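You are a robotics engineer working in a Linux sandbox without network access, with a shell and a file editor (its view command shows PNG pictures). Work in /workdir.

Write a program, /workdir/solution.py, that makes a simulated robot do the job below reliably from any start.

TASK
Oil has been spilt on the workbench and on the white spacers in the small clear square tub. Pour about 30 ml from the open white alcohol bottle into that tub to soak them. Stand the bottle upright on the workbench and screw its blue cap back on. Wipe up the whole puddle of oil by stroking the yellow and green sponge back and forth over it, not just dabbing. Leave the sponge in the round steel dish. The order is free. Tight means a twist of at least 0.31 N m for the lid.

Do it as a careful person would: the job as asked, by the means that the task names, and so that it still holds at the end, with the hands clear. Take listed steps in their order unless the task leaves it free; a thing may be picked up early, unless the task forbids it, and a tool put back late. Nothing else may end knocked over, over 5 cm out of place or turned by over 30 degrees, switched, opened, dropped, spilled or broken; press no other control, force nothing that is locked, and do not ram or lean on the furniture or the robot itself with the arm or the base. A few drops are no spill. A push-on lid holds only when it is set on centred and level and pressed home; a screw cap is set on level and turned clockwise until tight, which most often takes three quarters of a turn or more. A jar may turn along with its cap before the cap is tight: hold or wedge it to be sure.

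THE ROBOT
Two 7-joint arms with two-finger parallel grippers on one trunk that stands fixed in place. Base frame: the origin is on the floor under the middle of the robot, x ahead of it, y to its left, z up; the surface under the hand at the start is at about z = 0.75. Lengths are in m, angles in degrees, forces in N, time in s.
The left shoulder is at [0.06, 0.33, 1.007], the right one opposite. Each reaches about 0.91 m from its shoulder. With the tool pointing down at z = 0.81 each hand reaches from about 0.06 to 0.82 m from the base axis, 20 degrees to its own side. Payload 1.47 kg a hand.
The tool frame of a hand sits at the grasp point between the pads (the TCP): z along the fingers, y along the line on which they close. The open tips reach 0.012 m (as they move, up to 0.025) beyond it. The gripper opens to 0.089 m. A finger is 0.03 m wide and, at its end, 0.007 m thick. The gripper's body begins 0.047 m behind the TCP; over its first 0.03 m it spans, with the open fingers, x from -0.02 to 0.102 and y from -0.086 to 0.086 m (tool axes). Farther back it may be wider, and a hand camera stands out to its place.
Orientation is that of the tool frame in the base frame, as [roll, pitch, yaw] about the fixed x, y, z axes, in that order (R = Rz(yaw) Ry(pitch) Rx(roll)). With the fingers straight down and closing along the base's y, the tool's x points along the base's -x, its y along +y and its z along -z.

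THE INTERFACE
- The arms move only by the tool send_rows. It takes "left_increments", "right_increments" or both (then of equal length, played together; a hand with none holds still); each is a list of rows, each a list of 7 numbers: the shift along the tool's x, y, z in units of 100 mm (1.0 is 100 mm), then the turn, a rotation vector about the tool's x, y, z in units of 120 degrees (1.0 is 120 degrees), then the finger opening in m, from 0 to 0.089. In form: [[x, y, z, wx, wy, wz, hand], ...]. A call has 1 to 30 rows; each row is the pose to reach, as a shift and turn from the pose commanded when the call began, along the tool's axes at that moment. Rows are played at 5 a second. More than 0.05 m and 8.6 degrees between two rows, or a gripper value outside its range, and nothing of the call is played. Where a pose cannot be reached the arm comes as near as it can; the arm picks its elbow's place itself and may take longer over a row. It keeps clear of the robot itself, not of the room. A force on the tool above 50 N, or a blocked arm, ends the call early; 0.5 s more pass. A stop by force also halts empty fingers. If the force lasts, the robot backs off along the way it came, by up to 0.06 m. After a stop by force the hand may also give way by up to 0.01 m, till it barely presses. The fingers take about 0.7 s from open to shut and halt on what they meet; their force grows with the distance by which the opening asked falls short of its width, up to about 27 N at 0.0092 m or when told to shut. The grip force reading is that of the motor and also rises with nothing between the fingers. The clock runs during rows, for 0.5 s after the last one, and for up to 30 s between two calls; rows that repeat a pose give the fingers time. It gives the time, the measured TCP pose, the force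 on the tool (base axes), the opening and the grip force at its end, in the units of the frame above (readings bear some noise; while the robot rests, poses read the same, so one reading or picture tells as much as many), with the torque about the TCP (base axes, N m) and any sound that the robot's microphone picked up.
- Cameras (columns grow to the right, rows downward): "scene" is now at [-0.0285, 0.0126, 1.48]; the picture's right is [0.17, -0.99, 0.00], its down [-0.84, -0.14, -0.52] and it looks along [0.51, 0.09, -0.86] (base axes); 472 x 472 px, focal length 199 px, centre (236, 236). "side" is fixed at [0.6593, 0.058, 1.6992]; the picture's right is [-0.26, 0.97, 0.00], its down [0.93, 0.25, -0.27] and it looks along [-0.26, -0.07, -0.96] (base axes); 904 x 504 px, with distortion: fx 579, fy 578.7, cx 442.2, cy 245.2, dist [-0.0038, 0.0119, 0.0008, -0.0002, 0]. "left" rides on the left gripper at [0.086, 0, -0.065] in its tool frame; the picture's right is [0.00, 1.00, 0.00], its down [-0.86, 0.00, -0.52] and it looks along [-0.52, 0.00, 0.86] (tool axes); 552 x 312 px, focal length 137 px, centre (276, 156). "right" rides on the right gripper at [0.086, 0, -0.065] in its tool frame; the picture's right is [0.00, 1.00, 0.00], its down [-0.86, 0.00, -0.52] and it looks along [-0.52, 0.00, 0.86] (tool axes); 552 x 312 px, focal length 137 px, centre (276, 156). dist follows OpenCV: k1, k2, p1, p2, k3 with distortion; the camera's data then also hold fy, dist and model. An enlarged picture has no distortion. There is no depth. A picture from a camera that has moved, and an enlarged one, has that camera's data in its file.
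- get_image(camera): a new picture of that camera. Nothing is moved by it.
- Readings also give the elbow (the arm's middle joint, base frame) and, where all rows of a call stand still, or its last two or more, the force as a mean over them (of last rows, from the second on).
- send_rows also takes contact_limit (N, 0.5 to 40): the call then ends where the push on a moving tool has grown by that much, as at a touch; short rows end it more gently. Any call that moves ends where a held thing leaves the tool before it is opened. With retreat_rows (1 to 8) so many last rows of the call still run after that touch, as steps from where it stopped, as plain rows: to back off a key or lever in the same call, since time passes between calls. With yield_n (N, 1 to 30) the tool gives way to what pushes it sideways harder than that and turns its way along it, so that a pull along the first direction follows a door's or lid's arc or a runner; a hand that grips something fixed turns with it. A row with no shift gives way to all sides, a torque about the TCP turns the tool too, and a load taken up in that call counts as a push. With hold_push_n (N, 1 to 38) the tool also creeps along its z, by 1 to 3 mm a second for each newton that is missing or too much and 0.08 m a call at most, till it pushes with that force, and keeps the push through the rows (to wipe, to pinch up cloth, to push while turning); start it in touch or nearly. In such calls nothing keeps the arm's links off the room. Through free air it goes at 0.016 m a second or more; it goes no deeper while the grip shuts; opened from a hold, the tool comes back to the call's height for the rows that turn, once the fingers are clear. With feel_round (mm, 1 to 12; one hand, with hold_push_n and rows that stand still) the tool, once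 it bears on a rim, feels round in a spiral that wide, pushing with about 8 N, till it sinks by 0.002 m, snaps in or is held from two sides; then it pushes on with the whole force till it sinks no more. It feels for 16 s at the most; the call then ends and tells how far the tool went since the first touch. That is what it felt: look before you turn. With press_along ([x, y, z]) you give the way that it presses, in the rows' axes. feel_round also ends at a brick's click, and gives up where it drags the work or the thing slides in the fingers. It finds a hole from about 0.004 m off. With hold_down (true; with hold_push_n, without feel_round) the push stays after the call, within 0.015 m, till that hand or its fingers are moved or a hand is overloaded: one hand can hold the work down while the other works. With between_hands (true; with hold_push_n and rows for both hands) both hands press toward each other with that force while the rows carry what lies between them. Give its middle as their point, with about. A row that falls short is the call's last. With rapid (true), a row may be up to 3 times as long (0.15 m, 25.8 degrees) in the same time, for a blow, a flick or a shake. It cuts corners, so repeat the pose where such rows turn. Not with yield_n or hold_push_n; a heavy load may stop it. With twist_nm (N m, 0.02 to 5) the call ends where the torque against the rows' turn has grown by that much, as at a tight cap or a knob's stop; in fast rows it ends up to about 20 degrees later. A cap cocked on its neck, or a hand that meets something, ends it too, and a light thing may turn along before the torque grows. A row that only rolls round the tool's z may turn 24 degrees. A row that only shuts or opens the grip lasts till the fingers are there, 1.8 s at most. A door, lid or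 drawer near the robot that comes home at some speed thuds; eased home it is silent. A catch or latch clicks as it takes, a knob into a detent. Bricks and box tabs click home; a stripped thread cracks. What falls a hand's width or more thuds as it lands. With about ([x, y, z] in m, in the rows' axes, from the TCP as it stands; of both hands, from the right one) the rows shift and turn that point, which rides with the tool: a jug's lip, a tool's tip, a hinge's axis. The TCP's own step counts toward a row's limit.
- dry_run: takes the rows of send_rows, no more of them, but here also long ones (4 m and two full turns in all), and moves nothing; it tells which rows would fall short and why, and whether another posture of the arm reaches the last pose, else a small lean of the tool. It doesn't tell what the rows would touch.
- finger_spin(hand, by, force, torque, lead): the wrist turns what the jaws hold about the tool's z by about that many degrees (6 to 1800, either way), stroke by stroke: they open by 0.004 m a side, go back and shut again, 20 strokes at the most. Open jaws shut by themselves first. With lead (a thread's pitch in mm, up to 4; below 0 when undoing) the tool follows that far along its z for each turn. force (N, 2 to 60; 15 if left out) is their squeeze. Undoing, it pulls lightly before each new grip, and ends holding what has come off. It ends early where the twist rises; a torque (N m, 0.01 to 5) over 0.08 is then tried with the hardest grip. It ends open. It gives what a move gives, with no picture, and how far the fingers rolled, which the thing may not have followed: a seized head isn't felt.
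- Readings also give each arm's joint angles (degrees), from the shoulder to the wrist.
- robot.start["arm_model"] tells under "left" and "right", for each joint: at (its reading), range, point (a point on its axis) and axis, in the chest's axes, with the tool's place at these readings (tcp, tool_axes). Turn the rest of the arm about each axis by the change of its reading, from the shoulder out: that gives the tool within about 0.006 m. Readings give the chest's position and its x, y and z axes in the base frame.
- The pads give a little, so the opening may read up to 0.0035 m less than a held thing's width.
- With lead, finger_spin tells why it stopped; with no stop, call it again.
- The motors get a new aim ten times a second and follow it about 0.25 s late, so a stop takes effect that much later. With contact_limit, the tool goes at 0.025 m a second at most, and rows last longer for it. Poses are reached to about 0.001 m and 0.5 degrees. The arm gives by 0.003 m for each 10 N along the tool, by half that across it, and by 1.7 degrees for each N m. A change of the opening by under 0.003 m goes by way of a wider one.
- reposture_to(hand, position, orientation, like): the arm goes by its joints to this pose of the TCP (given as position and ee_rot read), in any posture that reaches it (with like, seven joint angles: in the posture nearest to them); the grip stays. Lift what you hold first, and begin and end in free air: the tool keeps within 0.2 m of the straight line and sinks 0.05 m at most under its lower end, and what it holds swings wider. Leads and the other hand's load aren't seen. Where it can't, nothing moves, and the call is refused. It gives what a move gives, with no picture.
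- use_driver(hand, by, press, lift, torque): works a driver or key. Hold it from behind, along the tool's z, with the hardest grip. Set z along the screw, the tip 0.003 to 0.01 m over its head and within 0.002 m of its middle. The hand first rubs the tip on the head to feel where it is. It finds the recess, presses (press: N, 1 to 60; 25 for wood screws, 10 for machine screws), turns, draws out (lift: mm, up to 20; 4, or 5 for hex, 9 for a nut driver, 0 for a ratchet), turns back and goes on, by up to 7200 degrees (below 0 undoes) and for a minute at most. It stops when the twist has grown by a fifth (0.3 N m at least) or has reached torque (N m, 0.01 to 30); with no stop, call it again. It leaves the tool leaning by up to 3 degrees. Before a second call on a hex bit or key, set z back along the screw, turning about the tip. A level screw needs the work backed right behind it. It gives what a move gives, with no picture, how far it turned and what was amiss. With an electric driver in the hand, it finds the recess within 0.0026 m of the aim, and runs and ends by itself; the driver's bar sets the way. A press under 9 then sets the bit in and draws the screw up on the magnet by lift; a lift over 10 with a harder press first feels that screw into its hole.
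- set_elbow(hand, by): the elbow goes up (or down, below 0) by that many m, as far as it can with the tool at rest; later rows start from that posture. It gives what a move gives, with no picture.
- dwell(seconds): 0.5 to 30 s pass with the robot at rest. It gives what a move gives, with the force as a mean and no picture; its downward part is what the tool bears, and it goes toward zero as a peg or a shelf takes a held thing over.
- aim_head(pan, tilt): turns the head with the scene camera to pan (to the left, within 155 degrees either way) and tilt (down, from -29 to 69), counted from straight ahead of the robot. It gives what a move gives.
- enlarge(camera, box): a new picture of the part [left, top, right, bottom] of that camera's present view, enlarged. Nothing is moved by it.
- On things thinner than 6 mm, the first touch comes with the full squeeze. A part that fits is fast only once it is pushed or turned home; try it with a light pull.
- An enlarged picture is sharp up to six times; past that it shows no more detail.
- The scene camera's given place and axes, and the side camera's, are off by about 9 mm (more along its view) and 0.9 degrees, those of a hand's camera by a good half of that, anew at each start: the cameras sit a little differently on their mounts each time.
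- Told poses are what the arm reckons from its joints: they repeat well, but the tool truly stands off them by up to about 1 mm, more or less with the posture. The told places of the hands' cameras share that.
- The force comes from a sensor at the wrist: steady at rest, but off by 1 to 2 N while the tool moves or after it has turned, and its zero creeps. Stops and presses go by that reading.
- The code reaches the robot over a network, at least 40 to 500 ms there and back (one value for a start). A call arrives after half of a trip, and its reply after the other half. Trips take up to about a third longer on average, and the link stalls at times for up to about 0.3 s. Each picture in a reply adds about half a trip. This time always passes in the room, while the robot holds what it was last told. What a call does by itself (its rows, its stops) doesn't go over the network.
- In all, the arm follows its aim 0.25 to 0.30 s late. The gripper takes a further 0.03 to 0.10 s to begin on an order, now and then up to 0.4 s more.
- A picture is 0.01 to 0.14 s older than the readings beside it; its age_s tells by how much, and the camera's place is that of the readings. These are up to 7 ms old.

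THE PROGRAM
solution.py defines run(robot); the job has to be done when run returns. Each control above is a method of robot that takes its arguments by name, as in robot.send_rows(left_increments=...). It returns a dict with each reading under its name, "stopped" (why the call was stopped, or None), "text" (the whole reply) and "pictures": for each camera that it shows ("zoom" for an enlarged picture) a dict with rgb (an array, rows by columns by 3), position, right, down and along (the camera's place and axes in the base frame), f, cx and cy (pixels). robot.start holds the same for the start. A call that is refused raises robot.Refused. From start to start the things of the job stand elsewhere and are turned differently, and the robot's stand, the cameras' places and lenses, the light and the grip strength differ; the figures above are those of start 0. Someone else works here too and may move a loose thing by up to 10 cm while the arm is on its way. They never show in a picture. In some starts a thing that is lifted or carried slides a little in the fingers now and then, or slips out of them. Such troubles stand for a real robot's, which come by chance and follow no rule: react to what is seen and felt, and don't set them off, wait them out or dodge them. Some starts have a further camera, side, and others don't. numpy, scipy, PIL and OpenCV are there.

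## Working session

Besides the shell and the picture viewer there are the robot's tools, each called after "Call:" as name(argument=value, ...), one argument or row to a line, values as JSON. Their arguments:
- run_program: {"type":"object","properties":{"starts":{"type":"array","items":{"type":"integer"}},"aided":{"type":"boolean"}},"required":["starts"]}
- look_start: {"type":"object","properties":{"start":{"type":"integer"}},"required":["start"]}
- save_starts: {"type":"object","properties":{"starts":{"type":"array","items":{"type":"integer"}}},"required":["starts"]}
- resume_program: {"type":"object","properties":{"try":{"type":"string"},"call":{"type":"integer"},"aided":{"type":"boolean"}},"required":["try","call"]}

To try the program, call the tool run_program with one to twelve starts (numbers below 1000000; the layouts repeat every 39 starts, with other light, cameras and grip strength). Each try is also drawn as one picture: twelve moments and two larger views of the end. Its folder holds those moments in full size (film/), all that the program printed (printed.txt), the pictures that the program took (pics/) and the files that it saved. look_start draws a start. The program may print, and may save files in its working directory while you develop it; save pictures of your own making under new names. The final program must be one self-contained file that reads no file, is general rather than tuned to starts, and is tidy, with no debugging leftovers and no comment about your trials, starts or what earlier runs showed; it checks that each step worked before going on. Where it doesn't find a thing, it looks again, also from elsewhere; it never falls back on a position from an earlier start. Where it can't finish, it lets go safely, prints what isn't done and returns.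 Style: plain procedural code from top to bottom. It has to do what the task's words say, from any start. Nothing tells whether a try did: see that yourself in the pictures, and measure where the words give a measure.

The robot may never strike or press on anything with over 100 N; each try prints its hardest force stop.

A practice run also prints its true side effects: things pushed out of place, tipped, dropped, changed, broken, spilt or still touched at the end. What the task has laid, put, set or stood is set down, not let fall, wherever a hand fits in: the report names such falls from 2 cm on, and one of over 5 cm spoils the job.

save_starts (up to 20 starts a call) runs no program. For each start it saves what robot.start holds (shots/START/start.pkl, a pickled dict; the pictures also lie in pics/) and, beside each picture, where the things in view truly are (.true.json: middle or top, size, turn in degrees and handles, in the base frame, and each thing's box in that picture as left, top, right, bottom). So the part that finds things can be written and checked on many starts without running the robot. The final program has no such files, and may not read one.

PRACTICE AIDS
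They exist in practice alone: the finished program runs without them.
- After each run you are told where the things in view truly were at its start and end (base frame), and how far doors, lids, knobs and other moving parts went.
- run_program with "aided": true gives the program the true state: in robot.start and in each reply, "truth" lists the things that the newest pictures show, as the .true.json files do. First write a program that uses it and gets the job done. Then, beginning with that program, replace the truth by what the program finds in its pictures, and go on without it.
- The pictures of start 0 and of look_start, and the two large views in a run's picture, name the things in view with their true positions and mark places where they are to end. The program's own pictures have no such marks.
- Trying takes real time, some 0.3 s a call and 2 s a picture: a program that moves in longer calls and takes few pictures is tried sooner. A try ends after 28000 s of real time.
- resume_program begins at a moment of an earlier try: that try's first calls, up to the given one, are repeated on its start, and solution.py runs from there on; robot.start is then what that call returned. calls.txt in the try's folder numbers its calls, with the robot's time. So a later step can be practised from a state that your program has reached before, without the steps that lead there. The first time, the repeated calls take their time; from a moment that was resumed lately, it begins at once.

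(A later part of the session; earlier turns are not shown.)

View /workdir/v/m.png

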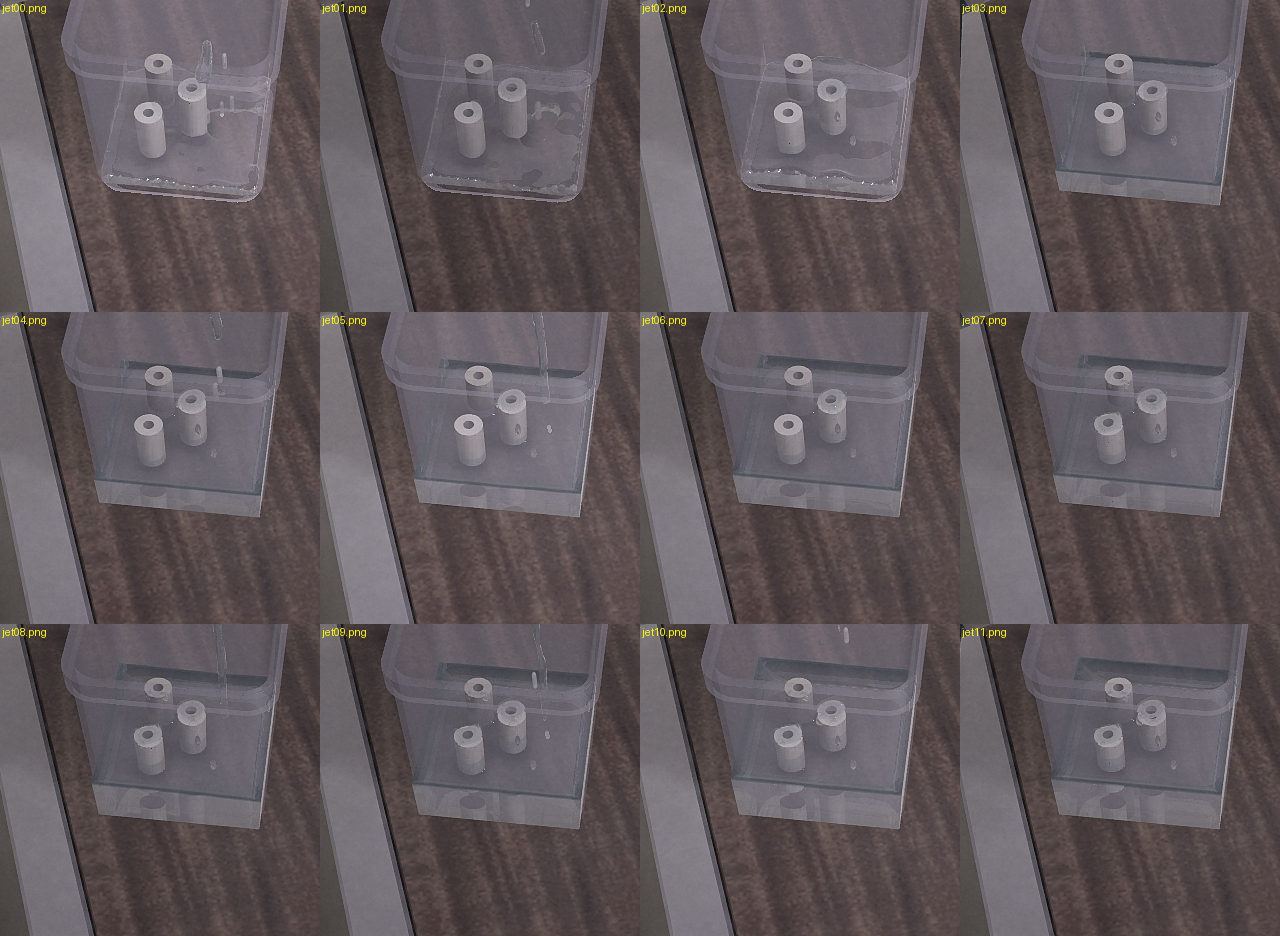

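```bash
cd /workdir; ls; wc -l parts/*.py; cat mk.sh mkf.sh; cat parts/a_motion.py parts/b_see.py
```

```text
__pycache__
data.py
dump.py
e1.py
e2.py
e3.py
e4.py
e5.py
e6.py
ed.py
ev.py
kin.py
lg.py
lib.py
mk.sh
mkf.sh
mkr.py
mont.py
parts
parts_v1
parts_v2
pics
pourlog.sh
runs
shots
solution.py
start0
t1.py
t10.py
t11.py
t12.py
t13.py
t14.py
t15.py
t16.py
t17.py
t18.py
t19.py
t2.py
t20.py
t21.py
t22.py
t23.py
t24.py
t3.py
t4.py
t5.py
t6.py
t7.py
t8.py
t9.py
v
  176 parts/a_motion.py
  127 parts/b_see.py
  111 parts/c_find.py
  116 parts/d_survey.py
   61 parts/dev.py
  220 parts/e_pour.py
  155 parts/f_cap.py
   10 parts/full.py
   21 parts/fullm.py
   11 parts/fullw.py
  180 parts/g_wipe.py
   43 parts/h_run.py
   13 parts/s1.py
   19 parts/s10.py
   10 parts/s11.py
   37 parts/s2.py
   15 parts/s3.py
   16 parts/s4.py
   13 parts/s5.py
   21 parts/s6.py
   20 parts/s7.py
   19 parts/s8.py
   16 parts/s9.py
 1430 total
#!/bin/sh
cd /workdir/parts; cat [a-h]_*.py dev.py $1.py > ../solution.py; python3 -m py_compile ../solution.py
#!/bin/sh
cd /workdir/parts; cat [a-h]_*.py | grep -v '^ *log(' > ../solution.py; python3 -m py_compile ../solution.py; python3 -m pyflakes ../solution.py 2>/dev/null; wc ../solution.py; awk 'length>130' ../solution.py
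"""Soak the spacers in alcohol, cap the bottle, wipe up the oil and leave the sponge in the dish."""
import warnings
from itertools import takewhile

import cv2
import numpy as np
from scipy import ndimage
from scipy.optimize import least_squares
from scipy.spatial.transform import Rotation

BENCH = 0.75
HIGH = 0.25
OPEN = 0.089
HOVER_REACH = 0.66
UP = np.array([0.0, 0.0, 1.0])
SIDE = {"left": 1, "right": -1}
SHOULDER = {"left": np.array([0.06, 0.33]), "right": np.array([0.06, -0.33])}
POINTING_DOWN = (0, 0, 0, 120, 0, 60, 0)
POINTING_AHEAD = (0, 0, 0, 120, 0, -30, 0)
CAMERA_UNDERNEATH = (60, 30, -60, 135, 20, -25, -160)

READING = {}
GRIP = {"left": OPEN, "right": OPEN}


# ---------------------------------------------------------------- moving

def heed(reply):
    """Keep the readings of a reply."""
    READING.update(reply)
    return reply


def pose(hand):
    turn = Rotation.from_euler("xyz", READING[hand + "_ee_rot"], degrees=True)
    return np.array(READING[hand + "_position"], float), turn.as_matrix()


def above(xy, height):
    return np.array([xy[0], xy[1], BENCH + height])


def heading(yaw):
    return np.array([np.cos(np.radians(yaw)), np.sin(np.radians(yaw))])


def bearing(vector):
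    return np.degrees(np.arctan2(vector[1], vector[0]))


def turned(axis, degrees):
    return Rotation.from_rotvec(np.radians(degrees) * np.asarray(axis, float)).as_matrix()


def tool(yaw, pitch=90):
    """Tool axes with the fingers heading along yaw and pitched down, the camera on top."""
    along = np.append(heading(yaw) * np.cos(np.radians(pitch)), -np.sin(np.radians(pitch)))
    across = np.append(heading(yaw - 90), 0.0)
    return np.column_stack([np.cross(across, along), across, along])


def arm_frames(hand, joints):
    """The tool pose, and a point and the axis of every joint, at these joint angles."""
    model = READING["arm_model"][hand]
    axes, origin = np.eye(3), np.array(READING["chest position"], float)
    points, directions = [], []
    for point, axis, angle in zip(np.array(model["point"]), np.array(model["axis"]), joints - model["at"]):
        points.append(axes @ point + origin)
        directions.append(axes @ axis)
        turn = turned(axis, angle)
        origin = origin + axes @ (point - turn @ point)
        axes = axes @ turn
    return axes @ model["tcp"] + origin, axes @ np.transpose(model["tool_axes"]), np.array(points), np.array(directions)


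def posture(hand, position, axes, like):
    """Joint angles that reach a pose with the arm like this, turned toward it; or None."""
    joints = like - SIDE[hand] * bearing(position[:2] - SHOULDER[hand]) * np.eye(7)[0]
    low, high = np.transpose(READING["arm_model"][hand]["range"]) + [[10], [-10]]
    for _ in range(100):
        tip, tip_axes, points, directions = arm_frames(hand, joints)
        error = np.append(position - tip, 0.3 * Rotation.from_matrix(axes @ tip_axes.T).as_rotvec())
        excess = np.radians(np.clip(joints, low, high) - joints)
        if np.linalg.norm(error) < 5e-4 and np.abs(excess).max() < 0.02:
            return joints
        jacobian = np.vstack([np.cross(directions, tip - points).T, 0.3 * directions.T, np.diag(excess != 0)])
        step = np.degrees(jacobian.T @ np.linalg.solve(jacobian @ jacobian.T + 1e-4 * np.eye(13), np.append(error, excess)))
        joints = joints + step * min(1, 15 / np.abs(step).max())
    return None


def line(start, end, speed=0.2, spin=40):
    """The poses, five a second, of a straight move that eases in and out."""
    shift = end[0] - start[0]
    turn = Rotation.from_matrix(start[1].T @ end[1]).as_rotvec()
    rows = 5 * max(np.linalg.norm(shift) / speed, np.degrees(np.linalg.norm(turn)) / spin)
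    steps = np.r_[0.5, np.ones(int(rows)), 0.4] if rows > 0.5 else np.ones(1)
    return [(start[0] + part * shift, start[1] @ Rotation.from_rotvec(part * turn).as_matrix())
            for part in np.cumsum(steps) / steps.sum()]


def play(robot, paths, **options):
    """Lead the hands through their lists of poses; tell why the robot stopped, if it did."""
    length = max(len(path) for path in paths.values())
    paths = {hand: [pose(hand)] + path + path[-1:] * (length - len(path)) for hand, path in paths.items()}
    for first in range(0, length, 30):
        rows = {}
        for hand, path in paths.items():
            origin, base = path[first]
            rows[hand + "_increments"] = [
                np.r_[10 * base.T @ (position - origin),
                      Rotation.from_matrix(base.T @ axes).as_rotvec(degrees=True) / 120, GRIP[hand]].tolist()
                for position, axes in path[first + 1:first + 31]]
        if heed(robot.send_rows(**rows, **options))["stopped"]:
            break
    return READING["stopped"]


def move(robot, hand, position=None, axes=None, speed=0.2, spin=40, **options):
    now = pose(hand)
    goal = (now[0] if position is None else position, now[1] if axes is None else axes)
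    return play(robot, {hand: line(now, goal, speed, spin)}, **options)


def set_fingers(robot, hand, opening):
    GRIP[hand] = opening
    play(robot, {hand: [pose(hand)] * 2})
    return READING[hand + "_width"]


def go_by_joints(robot, hand, joints, halvings=2):
    """Take up a posture; where the robot finds no way there, go by the posture halfway."""
    position, axes = arm_frames(hand, joints)[:2]
    try:
        heed(robot.reposture_to(hand=hand, position=position.tolist(), like=joints.tolist(),
                                orientation=Rotation.from_matrix(axes).as_euler("xyz", degrees=True).tolist()))
    except robot.Refused:
        halfway = (joints + READING[hand + "_joint angles"]) / 2
        if not halvings or arm_frames(hand, halfway)[0][2] < BENCH + 0.15:
            raise
        go_by_joints(robot, hand, halfway, halvings - 1)
        go_by_joints(robot, hand, joints, halvings - 1)


def swing(robot, hand, position, axes, like=POINTING_DOWN):
    """Go to a pose in free air by the joints."""
    joints = posture(hand, position, axes, like)
    if joints is None:
        raise RuntimeError(f"the {hand} hand does not reach {position.round(2)}")
    go_by_joints(robot, hand, joints)


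def within_reach(hand, xy):
    """The place nearest to xy over which a hand can hover."""
    reach = xy - SHOULDER[hand]
    return SHOULDER[hand] + reach * min(1, HOVER_REACH / np.linalg.norm(reach))


def hover(robot, hand, xy, yaw, height=HIGH):
    """Raise a hand and swing it, pointing down, to a place high over xy."""
    roll = (yaw - bearing(xy - SHOULDER[hand]) + 180) % 360 - 180
    rise(robot, hand, height)
    swing(robot, hand, above(within_reach(hand, xy), height), tool(yaw), POINTING_DOWN[:6] + (SIDE[hand] * roll,))


def leaning(hand, xy):
    """The turn by which a hand that points down has to lean to reach xy."""
    reach = xy - SHOULDER[hand]
    return turned(np.append(heading(bearing(reach) - 90), 0), max(0, 250 * (np.linalg.norm(reach) - 0.7)))


def rise(robot, hand, height=HIGH):
    """Raise a hand straight up; a stop on the way, as when something leaves the fingers, does not end this."""
    for _ in range(3):
        if pose(hand)[0][2] < BENCH + height - 0.01:
            move(robot, hand, above(pose(hand)[0], height))


# ---------------------------------------------------------------- seeing

HAND_EYE = np.array([0.086, 0.0, -0.065])
HAND_VIEW = np.array([[0.0, -0.857, -0.516], [1.0, 0.0, 0.0], [0.0, -0.516, 0.857]])
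TINTS = np.array([[1 / 3, 1 / 3, 1 / 3], [-1, 0, 1], [-0.5, 1, -0.5]]).T
LIGHT, BLUE, GREEN = range(3)
LENS = {}
WOOD = {"left": np.zeros(3), "right": np.zeros(3), "scene": np.zeros(3)}
MOUNT = {"left": np.zeros(6), "right": np.zeros(6), "scene": np.zeros(6)}


def remounted(picture, error):
    """The picture with its camera shifted and turned by error, given in the camera's axes."""
    axes = np.column_stack([picture["right"], picture["down"], picture["along"]])
    return dict(picture, eye=np.array(picture["position"]) + axes @ error[:3],
                axes=axes @ Rotation.from_rotvec(error[3:]).as_matrix())


def project(picture, points):
    local = (points - picture["eye"]) @ picture["axes"]
    return local[..., :2] / np.maximum(local[..., 2:], 1e-4) * picture["f"] + [picture["cx"] - 0.5, picture["cy"] - 0.5]


def unproject(picture, pixels, height):
    """Where the rays through these pixels meet the level at this height over the bench."""
    local = (pixels - np.array([picture["cx"] - 0.5, picture["cy"] - 0.5])) / picture["f"]
    rays = local @ picture["axes"][:, :2].T + picture["axes"][:, 2]
    return picture["eye"][:2] + rays[..., :2] * (BENCH + height - picture["eye"][2]) / rays[..., 2:]


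def look(robot, camera, point, reach):
    """A picture enlarged on what lies within reach of a point."""
    lens = LENS[camera]
    if camera != "scene":
        position, axes = pose(camera)
        lens = dict(lens, eye=position + axes @ HAND_EYE, axes=axes @ HAND_VIEW)
    size = np.array(lens["rgb"].shape[1::-1])
    depth = (point - lens["eye"]) @ lens["axes"][:, 2]
    span = np.round(size * np.clip(2 * reach * lens["f"] / (depth * size[1]), 1 / 6, 1))
    corner = np.round(np.clip(project(lens, point) - span / 2, 0, size - span))
    picture = robot.enlarge(camera=camera, box=[int(v) for v in (*corner, *(corner + span))])["pictures"]["zoom"]
    return remounted(dict(picture, camera=camera), MOUNT[camera])


def viewpoint(hand, xy, yaw):
    """The place for a hand that points down at which its camera is over xy."""
    return within_reach(hand, xy - HAND_EYE[0] * heading(yaw))


def grid(centre, reach, step):
    """The x, y of the cells of a map round centre."""
    reach = np.broadcast_to(reach, 2)
    spans = [centre[i] + step * np.arange(-round(reach[i] / step), round(reach[i] / step) + 1) for i in (0, 1)]
    return np.dstack(np.meshgrid(*spans, indexing="ij"))


def raised(xy, height):
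    return np.concatenate([xy, np.broadcast_to(BENCH + height, xy.shape[:-1])[..., None]], axis=-1)


def sample(image, pixels):
    """The image at these pixels; not a number outside it."""
    flat = pixels.reshape(pixels.shape[0], -1, 2).astype(np.float32)
    values = cv2.remap(image.astype(np.float32), flat, None, cv2.INTER_LINEAR, borderValue=[np.nan] * 4)
    return values.reshape(pixels.shape[:-1] + image.shape[2:])


def tints(picture, xy, height=0.0):
    """How much lighter, bluer and greener than the bench's wood the picture is at these places."""
    return np.log(sample(picture["rgb"], project(picture, raised(xy, height))) + 4) @ TINTS - WOOD[picture["camera"]]


def blur(image, sigma):
    """Gaussian blur that leaves out what is not a number."""
    known = np.isfinite(image)
    weight = cv2.GaussianBlur(known.astype(np.float32), (0, 0), sigma)
    return cv2.GaussianBlur(np.where(known, image, 0).astype(np.float32), (0, 0), sigma) / np.maximum(weight, 1e-6)


def grain_matches(first, second, cells):
    """Pixels of two pictures that show the same bits of the bench's grain."""
    half, search = 24, 32
    maps = [tints(picture, cells)[..., LIGHT] for picture in (first, second)]
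    grain = [np.clip(blur(m, 0.8) - blur(m, 3), -0.06, 0.06) * np.isfinite(m) for m in maps]
    shared = ndimage.minimum_filter(np.isfinite(maps[0] + maps[1]), 2 * half)
    step = cells[1, 1] - cells[0, 0]
    pairs = []
    for i in range(half + search, cells.shape[0] - half - search, 2 * half):
        for j in range(half + search, cells.shape[1] - half - search, 2 * half):
            if not shared[i, j]:
                continue
            wide = half + search
            fit = cv2.matchTemplate(grain[1][i - wide:i + wide, j - wide:j + wide],
                                    grain[0][i - half:i + half, j - half:j + half], cv2.TM_CCOEFF_NORMED)
            a, b = np.unravel_index(fit.argmax(), fit.shape)
            if fit[a, b] > 0.55 and 0 < a < 2 * search and 0 < b < 2 * search:
                before, after = np.array([fit[a - 1, b], fit[a, b - 1]]), np.array([fit[a + 1, b], fit[a, b + 1]])
                peak = np.array([a, b]) - search + 0.5 * (after - before) / (2 * fit[a, b] - before - after + 1e-9)
                pairs.append([cells[i, j], cells[i, j] + peak * step])
    pairs = raised(np.reshape(pairs, (-1, 2, 2)), 0.0)
    return project(first, pairs[:, 0]), project(second, pairs[:, 1])


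def fit_mounts(views, cells):
    """Find how each camera sits on its mount, so that all pictures agree on the bench's grain."""
    def mounted(errors):
        return [remounted(view, errors.reshape(3, 6)[list(MOUNT).index(view["camera"])]) for view in views]

    def misfit(errors):
        pictures = mounted(errors)
        gaps = [unproject(pictures[a], first, 0) - unproject(pictures[b], second, 0) for a, b, first, second in matches]
        return np.append(np.vstack(gaps) / [0.0005, 0.001], errors / np.tile([0.006] * 3 + [0.01] * 3, 3))

    errors = np.concatenate(list(MOUNT.values()))
    for _ in range(2):
        pictures = mounted(errors)
        matches = [(a, b, *grain_matches(pictures[a], pictures[b], cells)) for a in range(len(views)) for b in range(a)]
        for loss in ("soft_l1", "cauchy"):
            errors = least_squares(misfit, errors, loss=loss, x_scale=0.01).x
    MOUNT.update(zip(MOUNT, errors.reshape(3, 6)))
    for camera in MOUNT:
        colours = [sample(blur(views[n]["rgb"], 5), pixels) for a, b, *pair in matches for n, pixels in zip((a, b), pair)
                   if views[n]["camera"] == camera and len(pixels)]
        WOOD[camera] = np.nanmedian(np.log(np.vstack(colours) + 4) @ TINTS, axis=0)
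    log('MOUNTFIT', (np.linalg.norm(misfit(errors)[:-18].reshape(-1, 2), axis=1) < 2).sum(), len(misfit(errors)) // 2 - 9)
```

```bash
cd /workdir; cat parts/e_pour.py parts/h_run.py parts/dev.py
```

```text
# ---------------------------------------------------------------- pouring

POUR_ML = 30
ML_PER_DEGREE = 8
TUB_WIDTH, TUB_FLOOR = 0.059, 0.005
SAFE_TILT, FIRST_TILT, LAST_TILT, TILT_STEP = 58, 76, 102, 1.2
BOTTLE_HEIGHT = 0.148
GRASP_HEIGHT = 0.08
NECK_REACH = BOTTLE_HEIGHT - GRASP_HEIGHT
GRASP_PITCH = 35
CARRY_HEIGHT = GRASP_HEIGHT + 0.11
BERTH = {"tub": 0.075, "cap": 0.085, "sponge": 0.13, "dish": 0.12}
LIP = tool(0, GRASP_PITCH).T @ [0.011, 0, NECK_REACH]


def side_grasp(xy):
    """Axes of the left hand for a bottle standing at xy; the nearer it is, the more they come from the side."""
    reach, hand_length, least_wrist = np.linalg.norm(xy - SHOULDER["left"]), 0.246, 0.23
    slant = np.degrees(np.arccos(min(1, (reach ** 2 + hand_length ** 2 - least_wrist ** 2) / (2 * reach * hand_length))))
    return tool(bearing(xy - SHOULDER["left"]) + max(20, slant), GRASP_PITCH)


def holds_bottle():
    return 0.048 < READING["left_width"] < 0.058


def mouth_offset(picture):
    """How far forward, sideways and up the bottle's pale rim shows from its planned place in the hand."""
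    position, axes = pose("left")
    offsets = np.mgrid[-0.02:0.015:0.0005, -0.003:0.0031:0.0005, -0.035:0.01:0.0015].reshape(3, -1).T
    light = blur(np.log(picture["rgb"].mean(axis=2) + 4), 1)

    def round_mouth(radius):
        points = offsets[:, None] + np.insert(ring(0, radius), 2, NECK_REACH, axis=1)
        return sample(light, project(picture, position + points @ tool(0, GRASP_PITCH) @ axes.T))

    deep, inside, rim = (round_mouth(radius) for radius in (0.008, 0.0092, 0.0102))
    fit = np.nan_to_num(np.clip(rim - np.maximum(inside, deep), -0.25, 0.25) + 0.25 * (rim - light.mean())).mean(axis=1)
    log('  MOUTH %.2f/%.2f' % (fit.max(), fit[np.linalg.norm(offsets - offsets[fit.argmax()], axis=1) > 0.007].max()), (1000 * offsets[fit.argmax()]).round(1))
    return offsets[fit.argmax()]


def release_bottle(robot):
    """Lower the bottle till it stands, even where it hangs by its neck; then let go and rise."""
    xy = pose("left")[0][:2]
    if holds_bottle():
        move(robot, "left", above(xy, GRASP_HEIGHT + 0.03), speed=0.08)
    if 0.01 < READING["left_width"] < 0.06:
        move(robot, "left", above(xy, GRASP_HEIGHT - 0.008), speed=0.012, contact_limit=3)
    WHERE["bottle"] = xy, 0
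    set_fingers(robot, "left", OPEN)
    rise(robot, "left")


def pick_bottle(robot):
    """Take the bottle round its body with the left hand and lift it."""
    for _ in range(8):
        xy = locate(robot, "bottle")[0]
        swing(robot, "left", above(xy, HIGH), side_grasp(xy), POINTING_AHEAD)
        GRIP["left"] = OPEN
        move(robot, "left", above(xy, GRASP_HEIGHT + 0.115))
        if has_moved(robot, "bottle", "left"):
            rise(robot, "left")
            continue
        xy = WHERE["bottle"][0]
        if not move(robot, "left", above(xy, GRASP_HEIGHT), side_grasp(xy), contact_limit=5):
            set_fingers(robot, "left", 0)
            if holds_bottle():
                move(robot, "left", above(xy, CARRY_HEIGHT), side_grasp(xy), speed=0.06)
            if holds_bottle():
                return
        release_bottle(robot)
    raise RuntimeError("the bottle could not be picked up")


def pouring_pose(tilt, lift=0.0):
    """The left hand's pose with the bottle tipped forward and its lip over the tub."""
    axes = tool(0, GRASP_PITCH + tilt)
    cos, sin = heading(tilt)
    height = 0.016 * sin + max(0.05 + 0.045 * cos, np.interp(tilt, (60, 75), (0.056, 0.028)) + BOTTLE_HEIGHT * cos)
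    return above(WHERE["tub"][0] + [0.002, 0], height + lift) - axes @ LIP, axes


def tip(robot, tilts):
    """Lead the bottle through these tilts, five a second; tell whether that went unhindered."""
    return not play(robot, {"left": [pouring_pose(tilt) for tilt in tilts]}) and holds_bottle()


def watch_tub(robot):
    """Bring the right hand's camera low beside the tub; the farther off that is, the more in line with the arm."""
    reach = WHERE["tub"][0] - SHOULDER["right"]
    yaw = np.interp(np.linalg.norm(reach), (0.75, 1.03), (75, bearing(reach) + 5))
    beside = WHERE["tub"][0] - max(0.24, np.linalg.norm(reach) - 0.82) * heading(yaw + 5)
    swing(robot, "right", above(beside, 0.16), tool(yaw, 30), POINTING_AHEAD)
    move(robot, "right", above(beside, 0.07), tool(yaw, 30))


def gauge(picture):
    """The millilitres in the tub, from the height of the dark line at the liquid's surface; None if the tub has gone."""
    view = blur(np.log(picture["rgb"] + 4.0) @ TINTS, 0.8)
    pale, dark = view @ [0.25, 0.5, 1], view @ [-0.25, 0.5, 1]
    xy, yaw = WHERE["tub"]
    normals = np.repeat(heading(yaw + np.arange(0, 360, 90)).T, 40, axis=0)
    walls = xy + TUB_WIDTH / 2 * (normals + np.tile(np.linspace(-1, 1, 40), 4)[:, None] * normals[:, ::-1] * [-1, 1])
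    facing = ((picture["eye"][:2] - walls) * normals).sum(axis=1) > 0.05
    shifts = grid((0, 0), 14, 1).reshape(-1, 1, 2)

    def round_walls(image, level, shift, outward=0.0):
        return sample(image, project(picture, raised(walls + outward * normals, level)) + shift)

    def contrast(image, level, most):
        inner, outer = (round_walls(image, level, shifts, outward) for outward in (-0.0009, 0.0009))
        return np.clip(np.nan_to_num(inner - outer), -most, most)

    levels = np.arange(TUB_FLOOR, 0.026, 0.0003)
    foot = contrast(pale, 0.0015, 0.15)[:, facing].mean(axis=1)
    surface = np.array([contrast(dark, level, 0.08).mean(axis=1) for level in levels])
    i, j = np.unravel_index((surface + 0.5 * foot).argmax(), surface.shape)
    levels = levels[i] + np.arange(-0.002, 0.002, 0.0001)
    level = max(levels, key=lambda level: np.nanmean(round_walls(dark, level, shifts[j])[facing]))
    log('  gauge %.1f %.3f %.3f' % (1e6 * TUB_WIDTH ** 2 * (level - TUB_FLOOR), surface[i, j], foot[j]), shifts[j])
    if foot[j] < 0.07:
        return None
    return 1e6 * TUB_WIDTH ** 2 * (level - TUB_FLOOR) if surface[i, j] > 0.028 else 0


def pour_in_spurts(robot):
    """Tip the bottle for a second at a time, as far as the layer in the tub still calls for; give its last measure."""
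    rest, tilt, poured = SAFE_TILT, FIRST_TILT, 0
    while poured < POUR_ML - 2.5 and tilt < LAST_TILT:
        spurt = tilt - np.r_[4.5, 3, 1.8, 0.7, np.zeros(6), 1.5, 3.5, 5, 6, 6, 6]
        unhindered = tip(robot, np.r_[np.arange(rest + 1, tilt - 6, 2), spurt])
        rest = tilt - 6
        amount = gauge(look(robot, "right", above(WHERE["tub"][0], 0.02), 0.05)) if unhindered else None
        log('POUR tilt %.1f' % tilt, amount)
        if amount is None:
            return None
        gain, poured = np.clip(amount - poured, 0, TILT_STEP * ML_PER_DEGREE), max(amount, poured)
        tilt += min(TILT_STEP, (gain + 1.6 * (POUR_ML - poured - gain)) / ML_PER_DEGREE)
    return poured


def pour(robot):
    """Pour into the tub, wherever it is by then; give the millilitres, or None where the grip on the bottle failed."""
    for _ in range(5):
        if posture("left", *pouring_pose(FIRST_TILT + 8), POINTING_DOWN) is None:
            raise RuntimeError("the tub is out of reach")
        swing(robot, "left", *pouring_pose(SAFE_TILT, 0.07))
        if not holds_bottle():
            return None
        move(robot, "left", *pouring_pose(SAFE_TILT))
        if has_moved(robot, "tub", "left"):
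            rise(robot, "left", CARRY_HEIGHT)
            continue
        watch_tub(robot)
        poured = None if has_moved(robot, "tub", "left") else pour_in_spurts(robot)
        stop_pouring(robot)
        if poured is not None or not holds_bottle():
            return poured
    raise RuntimeError("the tub does not stay where it is seen")


def stop_pouring(robot):
    """Lift the bottle, tipping it back, and take the watching hand away."""
    move(robot, "left", above(pose("left")[0], CARRY_HEIGHT), tool(0, GRASP_PITCH + SAFE_TILT), speed=0.06)
    park(robot, "right")


def holding_pose(xy, slant, back=0.0):
    """The right hand's pose round a bottle at xy, its camera underneath, or so far back on its way there."""
    yaw = bearing(xy - SHOULDER["right"]) + slant
    return above(xy - (0.005 + back) * heading(yaw), 0.069 + 0.4 * back), tool(yaw, 30) @ turned(UP, 180)


def holding_room(xy):
    """The best (clearance, slant) for the right hand's way to a bottle at xy."""
    def room(slant):
        points = np.vstack([hand_points(*holding_pose(xy, slant, back), OPEN) for back in (0, 0.045)])
        return min(0.025, clearance(points, "bottle", "cap")) - 1e-4 * abs(slant + 15)
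    reach = np.linalg.norm(xy - SHOULDER["right"])
    return max([(room(slant), slant) for slant in (-15, 0, 15) if 0.61 - slant / 300 < reach < 0.85], default=(-1, 0))


def standing_place():
    """A free place for the bottle where both hands reach it and where it is in the way of nothing."""
    cells, bare = BENCH_MAP["cells"], BENCH_MAP["bare"]
    free = 0.002 * ndimage.distance_transform_edt(bare | (np.linalg.norm(cells - WHERE["bottle"][0], axis=2) < 0.04))
    places = []
    for xy, room in zip(cells[::6, ::6].reshape(-1, 2), free[::6, ::6].ravel()):
        left, right = (np.linalg.norm(xy - SHOULDER[hand]) for hand in SIDE)
        if room < 0.035 or not 0.6 < right < 0.83 or not 0.32 < left < HOVER_REACH - 0.02:
            continue
        gaps = [np.linalg.norm(xy - WHERE[name][0]) - gap for name, gap in BERTH.items() if name in WHERE]
        gaps += [room - 0.03, holding_room(xy)[0] + 0.005, np.linalg.norm(BENCH_MAP["oil"] - xy, axis=1).min(initial=1) - 0.105]
        places.append((min(gaps) - 0.03 * abs(right - 0.72) - 0.03 * abs(left - 0.48), *xy))
    return np.array(max(places)[1:]) if places else WHERE["bottle"][0]


def stand_bottle(robot):
    """Bring the bottle upright to a free place on the bench and leave it there."""
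    if READING["left_width"] > 0.01:
        xy = standing_place()
        swing(robot, "left", above(xy, CARRY_HEIGHT), side_grasp(xy), POINTING_AHEAD)
    release_bottle(robot)


def soak_spacers(robot):
    """Pour the alcohol into the tub and stand the bottle on the bench."""
    locate(robot, "tub")
    for _ in range(3):
        pick_bottle(robot)
        poured = pour(robot)
        stand_bottle(robot)
        if poured is not None:
            if abs(poured - POUR_ML) > 0.25 * POUR_ML:
                raise RuntimeError(f"the tub shows {poured:.0f} ml")
            return
    raise RuntimeError("the bottle keeps sliding out of the hand")


# ---------------------------------------------------------------- the job

def clear_hands(robot):
    """Set down whatever the hands still hold and take them away."""
    if GRIP["right"] == 0 and pose("left")[0][2] < BENCH + SEATED:
        set_fingers(robot, "left", CAP_OPENING)
    rise(robot, "left")
    if GRIP["right"] == 0:
        free_bottle(robot)
    if holds_sponge():
        hover(robot, "right", WHERE["sponge"][0], (WHERE["sponge"][1] + 90) % 180 - 90)
        move(robot, "right", above(WHERE["sponge"][0], SPONGE_GRASP + 0.003), contact_limit=4)
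        set_fingers(robot, "right", OPEN)
    park(robot, "right")
    if holds_cap():
        lay_cap_down(robot)
    elif GRIP["left"] == 0:
        stand_bottle(robot)
    park(robot, "left")


def attempt(robot, step, what):
    """Do a step of the job; where it cannot be finished, say so."""
    try:
        step(robot)
    except (RuntimeError, ValueError, robot.Refused) as trouble:
        print(f"Not done: {what} ({trouble}).")
        return False
    return True


def run(robot):
    warnings.simplefilter("ignore", RuntimeWarning)  # what lies outside a picture is marked as not a number
    heed(robot.start)
    if not attempt(robot, survey, "any of the job"):
        return
    for step, what in ((soak_spacers, "pouring 30 ml into the tub"), (cap_bottle, "screwing the cap on"),
                       (wipe_oil, "wiping up the oil"), (leave_sponge, "leaving the sponge in the dish")):
        if not attempt(robot, step, what):
            attempt(robot, clear_hands, "letting go")
    attempt(robot, clear_hands, "taking the hands away")


# ---- development only
import pickle,base64,zlib,traceback,warnings
warnings.simplefilter('ignore')
np.set_printoptions(precision=4,suppress=True,linewidth=200)
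def log(*a):
    with open('log.txt','a') as f: print(*a,file=f)
class Logged:
    def __init__(s,r): s.r=r; s.start=r.start; s.Refused=r.Refused; s.n=0
    def __getattr__(s,name):
        f=getattr(s.r,name)
        def g(**kw):
            s.n+=1
            try: r=f(**kw)
            except s.Refused as e:
                log('#%d'%s.n,name,'REFUSED',e); raise
            hs=[h for h in ('left','right') if h+'_increments' in kw or kw.get('hand')==h]
            opt={k:v for k,v in kw.items() if not k.endswith('increments') and k not in('position','orientation','like','hand')}
            if not hs or hs[0]+'_position' not in r: log('#%d'%s.n,name,opt)
            else:
              for h in hs:
                log('#%d'%s.n,name[:5],opt or '','t',r['t'],h[0].upper(),r[h+'_position'],[round(x) for x in r[h+'_ee_rot']],'F',r[h+'_contact_force'],'Mz',r[h+'_ft_torque'][2],'w',round(1000*r[h+'_width'],1),r[h+'_grasp_force'],'q',[int(x) for x in r[h+'_joint angles']],'EL %.2f'%r['left_elbow'][1] if r['left_elbow'][1]>0.42 else '',(r.get('stopped') or '')[:110],r.get('heard') or '')
              for l in r['text'].split('\n'):
                if l and not l.startswith(('t:','left_','right_','chest','head','left joints','right joints','truth','heard')) and l!=r.get('stopped'): log('    >>',l[:200])
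            return r
        return g
def tr(n):
    return next(({k:v for k,v in t.items() if k not in ('size','name','box')} for t in READING.get('truth',[]) if t['name']==n),None)
def traced(name):
    f=globals()[name]
    def g(*a,**k):
        r=f(*a,**k)
        if name=='spot': log('  spot',a[0],a[1]['camera'],a[3],r and '%.2f %s %d'%r) if (r or a[3]<0.2) else None
        else: log('==',name,*[x for x in a if isinstance(x,str)],'->',r if not isinstance(r,dict) else '')
        return r
    globals()[name]=g
for n in 'spot fresh_views survey pick_bottle pour stand_bottle pick_cap lay_cap_down find_mouth steady_bottle seat_cap screw_cap looks_capped cap_bottle pick_sponge plan_strokes wipe_oil oil_left leave_sponge clear_hands'.split():
    if n in globals(): traced(n)
def save(robot):
    pickle.dump((MOUNT,WOOD),open('mount.pkl','wb'))
    pickle.dump(dict(MOUNT=MOUNT,WOOD=WOOD,WHERE=WHERE,GRIP=GRIP,BENCH_MAP=BENCH_MAP,READING={'arm_model':READING['arm_model']},LENS={k:dict(v,rgb=v['rgb']*0) for k,v in LENS.items()}),open('state%d.pkl'%robot.n,'wb'))
def restore(text):
    for k,v in pickle.loads(zlib.decompress(base64.b64decode(text))).items(): globals()[k].update(v)
def weigh(robot,bench=None):
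    if bench is None: c=BENCH_MAP['cells'][BENCH_MAP['bare']]; bench=np.array([c[:,0].min()+0.378,c[:,1].max()-0.698]); bench=np.round((bench-[0.02,0])/0.05)*0.05+[0.02,0]
    xy=bench+[-0.03,0.285]; R=tool(0,35)
    swing(robot,'left',above(xy,0.21),R,POINTING_AHEAD)
    move(robot,'right',above(bench+[-0.1,0],0.2))
    move(robot,'left',above(xy,0.115),R,speed=0.1)
    move(robot,'left',above(xy,0.09),R,speed=0.012,contact_limit=3)
    set_fingers(robot,'left',0.075); robot.dwell(seconds=0.6)
    p=look(robot,'right',above(bench+[-0.095,0.285],0.018),0.03); cv2.imwrite('scale.png',p['rgb'][...,::-1])
    set_fingers(robot,'left',0)
    move(robot,'left',above(xy,0.21),R,speed=0.08)
    park(robot,'right')
main=run
def run(robot):
    robot=Logged(robot)
    try: main(robot)
    except Exception as e: log(traceback.format_exc()); print('EXC',repr(e))
```

```bash
cd /workdir; cat parts/c_find.py parts/d_survey.py
```

```text
# ---------------------------------------------------------------- finding things

# Each thing's outlines, the top one first: height, half length, half width, corner radius.
OUTLINES = {"cap": [(0.016, 0.0147, 0.0147, 0.0147)],
            "bottle": [(0.148, 0.011, 0.011, 0.011)],
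            "tub": [(0.041, 0.033, 0.033, 0.009), (0.001, 0.031, 0.031, 0.006)],
            "sponge": [(0.032, 0.0465, 0.0315, 0.006)],
            "dish": [(0.029, 0.0525, 0.0525, 0.0525)]}
SYMMETRY = {"cap": 1, "bottle": 1, "tub": 90, "sponge": 180, "dish": 1}
LEAST_FIT = {"cap": 0.6, "bottle": 0.56, "tub": 0.38, "sponge": 0.5, "dish": 0.37}


def outside(outline, offsets, yaw):
    """How far points at these offsets from a thing's middle lie outside its outline."""
    _, length, width, corner = outline
    over = np.abs(offsets @ turned(UP, yaw)[:2, :2]) - [length - corner, width - corner]
    return np.linalg.norm(np.maximum(over, 0), axis=-1) + np.minimum(over.max(axis=-1), 0) - corner


def edge_directions(image, faint):
    """Each edge's direction as a complex number of twice its angle, near unit length where the edge is clear."""
    slope = cv2.Sobel(image, -1, 0, 1) / 8 + 1j * cv2.Sobel(image, -1, 1, 0) / 8
    slope = np.nan_to_num(slope).reshape(image.shape[:2] + (-1,))
    return (slope ** 2).sum(axis=2) / ((np.abs(slope) ** 2).sum(axis=2) + faint ** 2)


def outline_fits(name, picture, cells, yaws):
    """For the thing at each cell: how well the picture's edges run along its outlines, and at which of the yaws."""
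    step = cells[1, 0, 0] - cells[0, 0, 0]
    fits = np.zeros((len(yaws),) + cells.shape[:2], np.float32)
    for outline in OUTLINES[name]:
        view = cv2.GaussianBlur(tints(picture, cells, outline[0]) * [1, 2, 2], (0, 0), 0.8)
        edges = edge_directions(view, 25 * step).astype(np.complex64)
        offsets = grid((0, 0), np.hypot(outline[1], outline[2]) + 0.004, step)
        for fit, yaw in zip(fits, yaws):
            distance = outside(outline, offsets, yaw)
            weight = np.exp(-0.5 * (distance / 0.001) ** 2)
            wanted = edge_directions(distance, 1e-6) * weight / weight.sum() / len(OUTLINES[name])
            for part in (np.real, np.imag):
                fit += cv2.filter2D(part(edges), -1, part(wanted), borderType=cv2.BORDER_CONSTANT)
    return fits.max(axis=0), np.take(yaws, fits.argmax(axis=0))


def outline_places(name, picture, cells, yaws):
    """The places (fit, xy, yaw) where the thing's outlines fit, the best first."""
    fit, yaw = outline_fits(name, picture, cells, yaws)
    peaks = np.argwhere((fit == ndimage.maximum_filter(fit, 9)) & (fit > 0.85 * LEAST_FIT[name]))
    return sorted(((fit[i, j], cells[i, j], yaw[i, j]) for i, j in peaks), key=lambda place: -place[0])


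def ring(xy, radius):
    return xy + radius * heading(np.arange(0, 360, 10)).T


def looks_right(name, picture, xy, yaw):
    """Whether the colours at a place are those of the thing."""
    outline = OUTLINES[name][0]
    cells = grid(xy, outline[1] + 0.025, 0.0015)
    distance = outside(outline, cells - xy, yaw)
    least, inner = np.nanpercentile(tints(picture, cells[distance < -0.002], outline[0]), [12, 50], axis=0)
    outer = np.nanmedian(tints(picture, cells[abs(distance - 0.018) < 0.006], outline[0]), axis=0)
    grey = 0.01 < inner[BLUE] < 0.26 and abs(inner[GREEN]) < 0.08
    if name == "cap":
        return least[BLUE] > 0.28 and inner[BLUE] > outer[BLUE] + 0.2 and inner[GREEN] < 0.2
    if name == "sponge":
        return least[GREEN] > 0.2 and outer[GREEN] < 0.1
    if name == "bottle":
        collar = np.max([tints(picture, ring(xy, 0.0135), h)[:, BLUE] for h in np.arange(0.127, 0.139, 0.002)], axis=0)
        shoulder = np.nanmedian(tints(picture, ring(xy, 0.021), 0.11), axis=0)
        return grey and np.nanpercentile(collar, 70) > shoulder[BLUE] + 0.1 and shoulder[LIGHT] > 0
    if name == "tub":
        floor = tints(picture, cells[distance < -0.008], 0.016)[:, LIGHT]
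        spacers = np.nanpercentile(floor, 96) - np.nanmedian(floor)
        return grey and inner[BLUE] > outer[BLUE] + 0.03 and spacers > 0.15
    return grey and inner[LIGHT] > -0.3 and least[BLUE] > -0.03


def spot(name, picture, centre, reach):
    """The place (fit, xy, yaw) of the thing in a picture, within reach of centre, or None."""
    for _, xy, yaw in outline_places(name, picture, grid(centre, reach + 0.05, 0.001), np.arange(0, SYMMETRY[name], 5))[:30]:
        if looks_right(name, picture, xy, yaw):
            yaws = yaw + np.arange(-3, 4) if SYMMETRY[name] > 1 else [0]
            for place in outline_places(name, picture, grid(xy, 0.07, 0.0004), yaws):
                if place[0] > LEAST_FIT[name] and np.linalg.norm(place[1] - xy) < 0.004:
                    return place
    return None


def bench_map(views, cells):
    """The tints of the bench's surface, as most of the pictures see it."""
    return np.nanmedian([tints(view, cells) for view in views], axis=0)


def bare_wood(surface):
    """The cells of the largest stretch of bench on which nothing stands."""
    smooth = blur(surface, 1.5)
    wood = (np.abs(smooth + [0.1, 0.04, 0.005]) < [0.6, 0.125, 0.027]).all(axis=2) & np.isfinite(surface[..., 0])
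    labels, _ = ndimage.label(ndimage.binary_opening(ndimage.binary_closing(wood), iterations=4))
    return labels == 1 + np.bincount(labels.ravel(), minlength=2)[1:].argmax()


def oil_patch(surface, bare):
    """The cells of the largest olive patch amid bare wood."""
    smooth = blur(surface, 1.2) - blur(np.where(bare[..., None], surface, np.nan), 20)
    olive = (smooth[..., GREEN] > 0.025) & (smooth[..., GREEN] < 0.15) & (np.abs(smooth[..., BLUE] + 0.1) < 0.15)
    labels, count = ndimage.label(ndimage.binary_closing(ndimage.binary_opening(olive, iterations=2), iterations=5))
    patches = [ndimage.binary_fill_holes(labels == n + 1) for n in range(count)]
    patches = [p for p in patches if bare[ndimage.binary_dilation(p, iterations=8) & ~p].mean() > 0.5]
    return max(patches, key=np.sum, default=np.zeros_like(bare))


# ---------------------------------------------------------------- knowing where things are

WHERE = {}
BENCH_MAP = {}
SOLIDS = dict(OUTLINES, bottle=[(0.152, 0.016, 0.016, 0.016), (0.115, 0.027, 0.027, 0.027)])


def rest_pose(hand):
    return above((0.53, 0.24 * SIDE[hand]), 0.35), tool(0, 80)


def park(robot, hand):
    """Raise the hand over everything on the bench and take it out of the head camera's way."""
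    rise(robot, hand)
    if np.linalg.norm(pose(hand)[0] - rest_pose(hand)[0]) > 0.01:
        swing(robot, hand, *rest_pose(hand))


def overview(robot):
    """Pictures of the bench's front part from the head and from the parked hands."""
    return ([look(robot, "scene", above((0.57, y), 0.03), 0.27) for y in (0.36, 0.03, -0.3)]
            + [look(robot, hand, above((0.57, 0.24 * SIDE[hand]), 0), 0.28) for hand in SIDE])


def search(name, views):
    """Note the thing's best place in these pictures; tell whether there is one."""
    middles = [unproject(view, np.array(view["rgb"].shape[1::-1]) / 2, 0.03) for view in views]
    places = [place for place in (spot(name, view, middle, 0.25) for view, middle in zip(views, middles)) if place]
    if places:
        WHERE[name] = max(places, key=lambda place: place[0])[1:]
    return bool(places)


def fresh_views(robot):
    """New overviews, one after the other, with the hands at different places; one that steadies the bottle stays."""
    hands = list(SIDE) if GRIP["right"] else ["left"]
    for hand in hands:
        park(robot, hand)
    for shift in ((0, 0, 0), (0.08, 0.08, -0.04), (-0.08, -0.1, -0.04)):
        play(robot, {hand: line(pose(hand), (rest_pose(hand)[0] + shift, rest_pose(hand)[1])) for hand in hands})
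        yield overview(robot)


def locate(robot, name):
    """The place (xy, yaw) of a thing, which is looked for all over the bench if it is not known."""
    if name not in WHERE and not any(search(name, views) for views in fresh_views(robot)):
        raise RuntimeError(f"the {name} is nowhere to be seen")
    return WHERE[name]


def has_moved(robot, name, *cameras):
    """Look at a thing again and note its place; tell whether it was not where it was taken to be."""
    xy, (height, size, _, _) = WHERE[name][0], OUTLINES[name][0]
    for camera in cameras + ("scene",):
        for reach in (0.02, 0.13):
            place = spot(name, look(robot, camera, above(xy, height), size + reach + 0.025), xy, reach)
            if place:
                WHERE[name] = place[1:]
                return np.linalg.norm(place[1] - xy) > 0.008
    del WHERE[name]
    locate(robot, name)
    return True


def survey(robot):
    """Calibrate the cameras on the bench's grain, then map the bench and find all the things."""
    heed(robot.aim_head(pan=0, tilt=52))
    LENS.update(robot.start["pictures"], scene=remounted(robot.get_image(camera="scene")["pictures"]["scene"], np.zeros(6)))
    for hand in ("right", "left"):
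        swing(robot, hand, above(rest_pose(hand)[0], 0.27), tool(-70))
    views = [look(robot, hand, above(pose(hand)[0], 0), 0.2) for hand in SIDE]
    play(robot, {hand: line(pose(hand), (pose(hand)[0], pose(hand)[1] @ turned(UP, -140)), spin=90) for hand in SIDE})
    views += [look(robot, hand, above(pose(hand)[0], 0), 0.2) for hand in SIDE]
    play(robot, {hand: line(pose(hand), rest_pose(hand)) for hand in SIDE})
    views = overview(robot) + views
    fit_mounts(views, grid((0.55, 0), (0.3, 0.6), 0.0012))
    views = [remounted(view, MOUNT[view["camera"]]) for view in views]

    cells = grid((0.55, 0.06), (0.27, 0.64), 0.002)
    surface = bench_map(views, cells)
    bare = bare_wood(surface)
    BENCH_MAP.update(cells=cells, bare=bare, oil=cells[oil_patch(surface, bare)], wall=cells[bare][:, 1].max() + 0.02)
    for name in OUTLINES:
        if not search(name, views[:5]):
            search(name, views[5:])


def box_points(low, high):
    return np.stack(np.meshgrid(*np.linspace(low, high, 5).T), axis=-1).reshape(-1, 3)


def hand_points(position, axes, opening):
    """Points that fill the fingers, the gripper's body, its camera and the wrist."""
    half = opening / 2
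    boxes = [box_points((-0.015, -half - 0.014, -0.03), (0.015, half + 0.014, 0.025)),
             box_points((-0.025, -half - 0.042, -0.12), (0.025, half + 0.042, -0.03)),
             box_points((0.03, -0.023, -0.1), (0.11, 0.023, -0.055)),
             box_points((-0.05, -0.045, -0.28), (0.05, 0.045, -0.085))]
    return position + np.vstack(boxes) @ axes.T


def clearance(points, *ignored):
    """The least gap between these points and the wall or the things on the bench."""
    gaps = [np.maximum(outside(solid, points[:, :2] - xy, yaw), points[:, 2] - BENCH - solid[0]).min()
            for name, (xy, yaw) in WHERE.items() if name not in ignored for solid in SOLIDS[name]]
    return min(gaps + [BENCH_MAP["wall"] - points[:, 1].max()])


def carry(robot, hand, name, xy, axes):
    """Take a thing toward xy without lifting it higher, as far as the way is clear; tell whether that is all the way."""
    way = line(pose(hand), (np.append(xy, pose(hand)[0][2]), axes), speed=0.12)
    clear = list(takewhile(lambda step: clearance(hand_points(*step, 0.04), name) > 0.04, way))
    play(robot, {hand: clear})
    return len(clear) == len(way)
```

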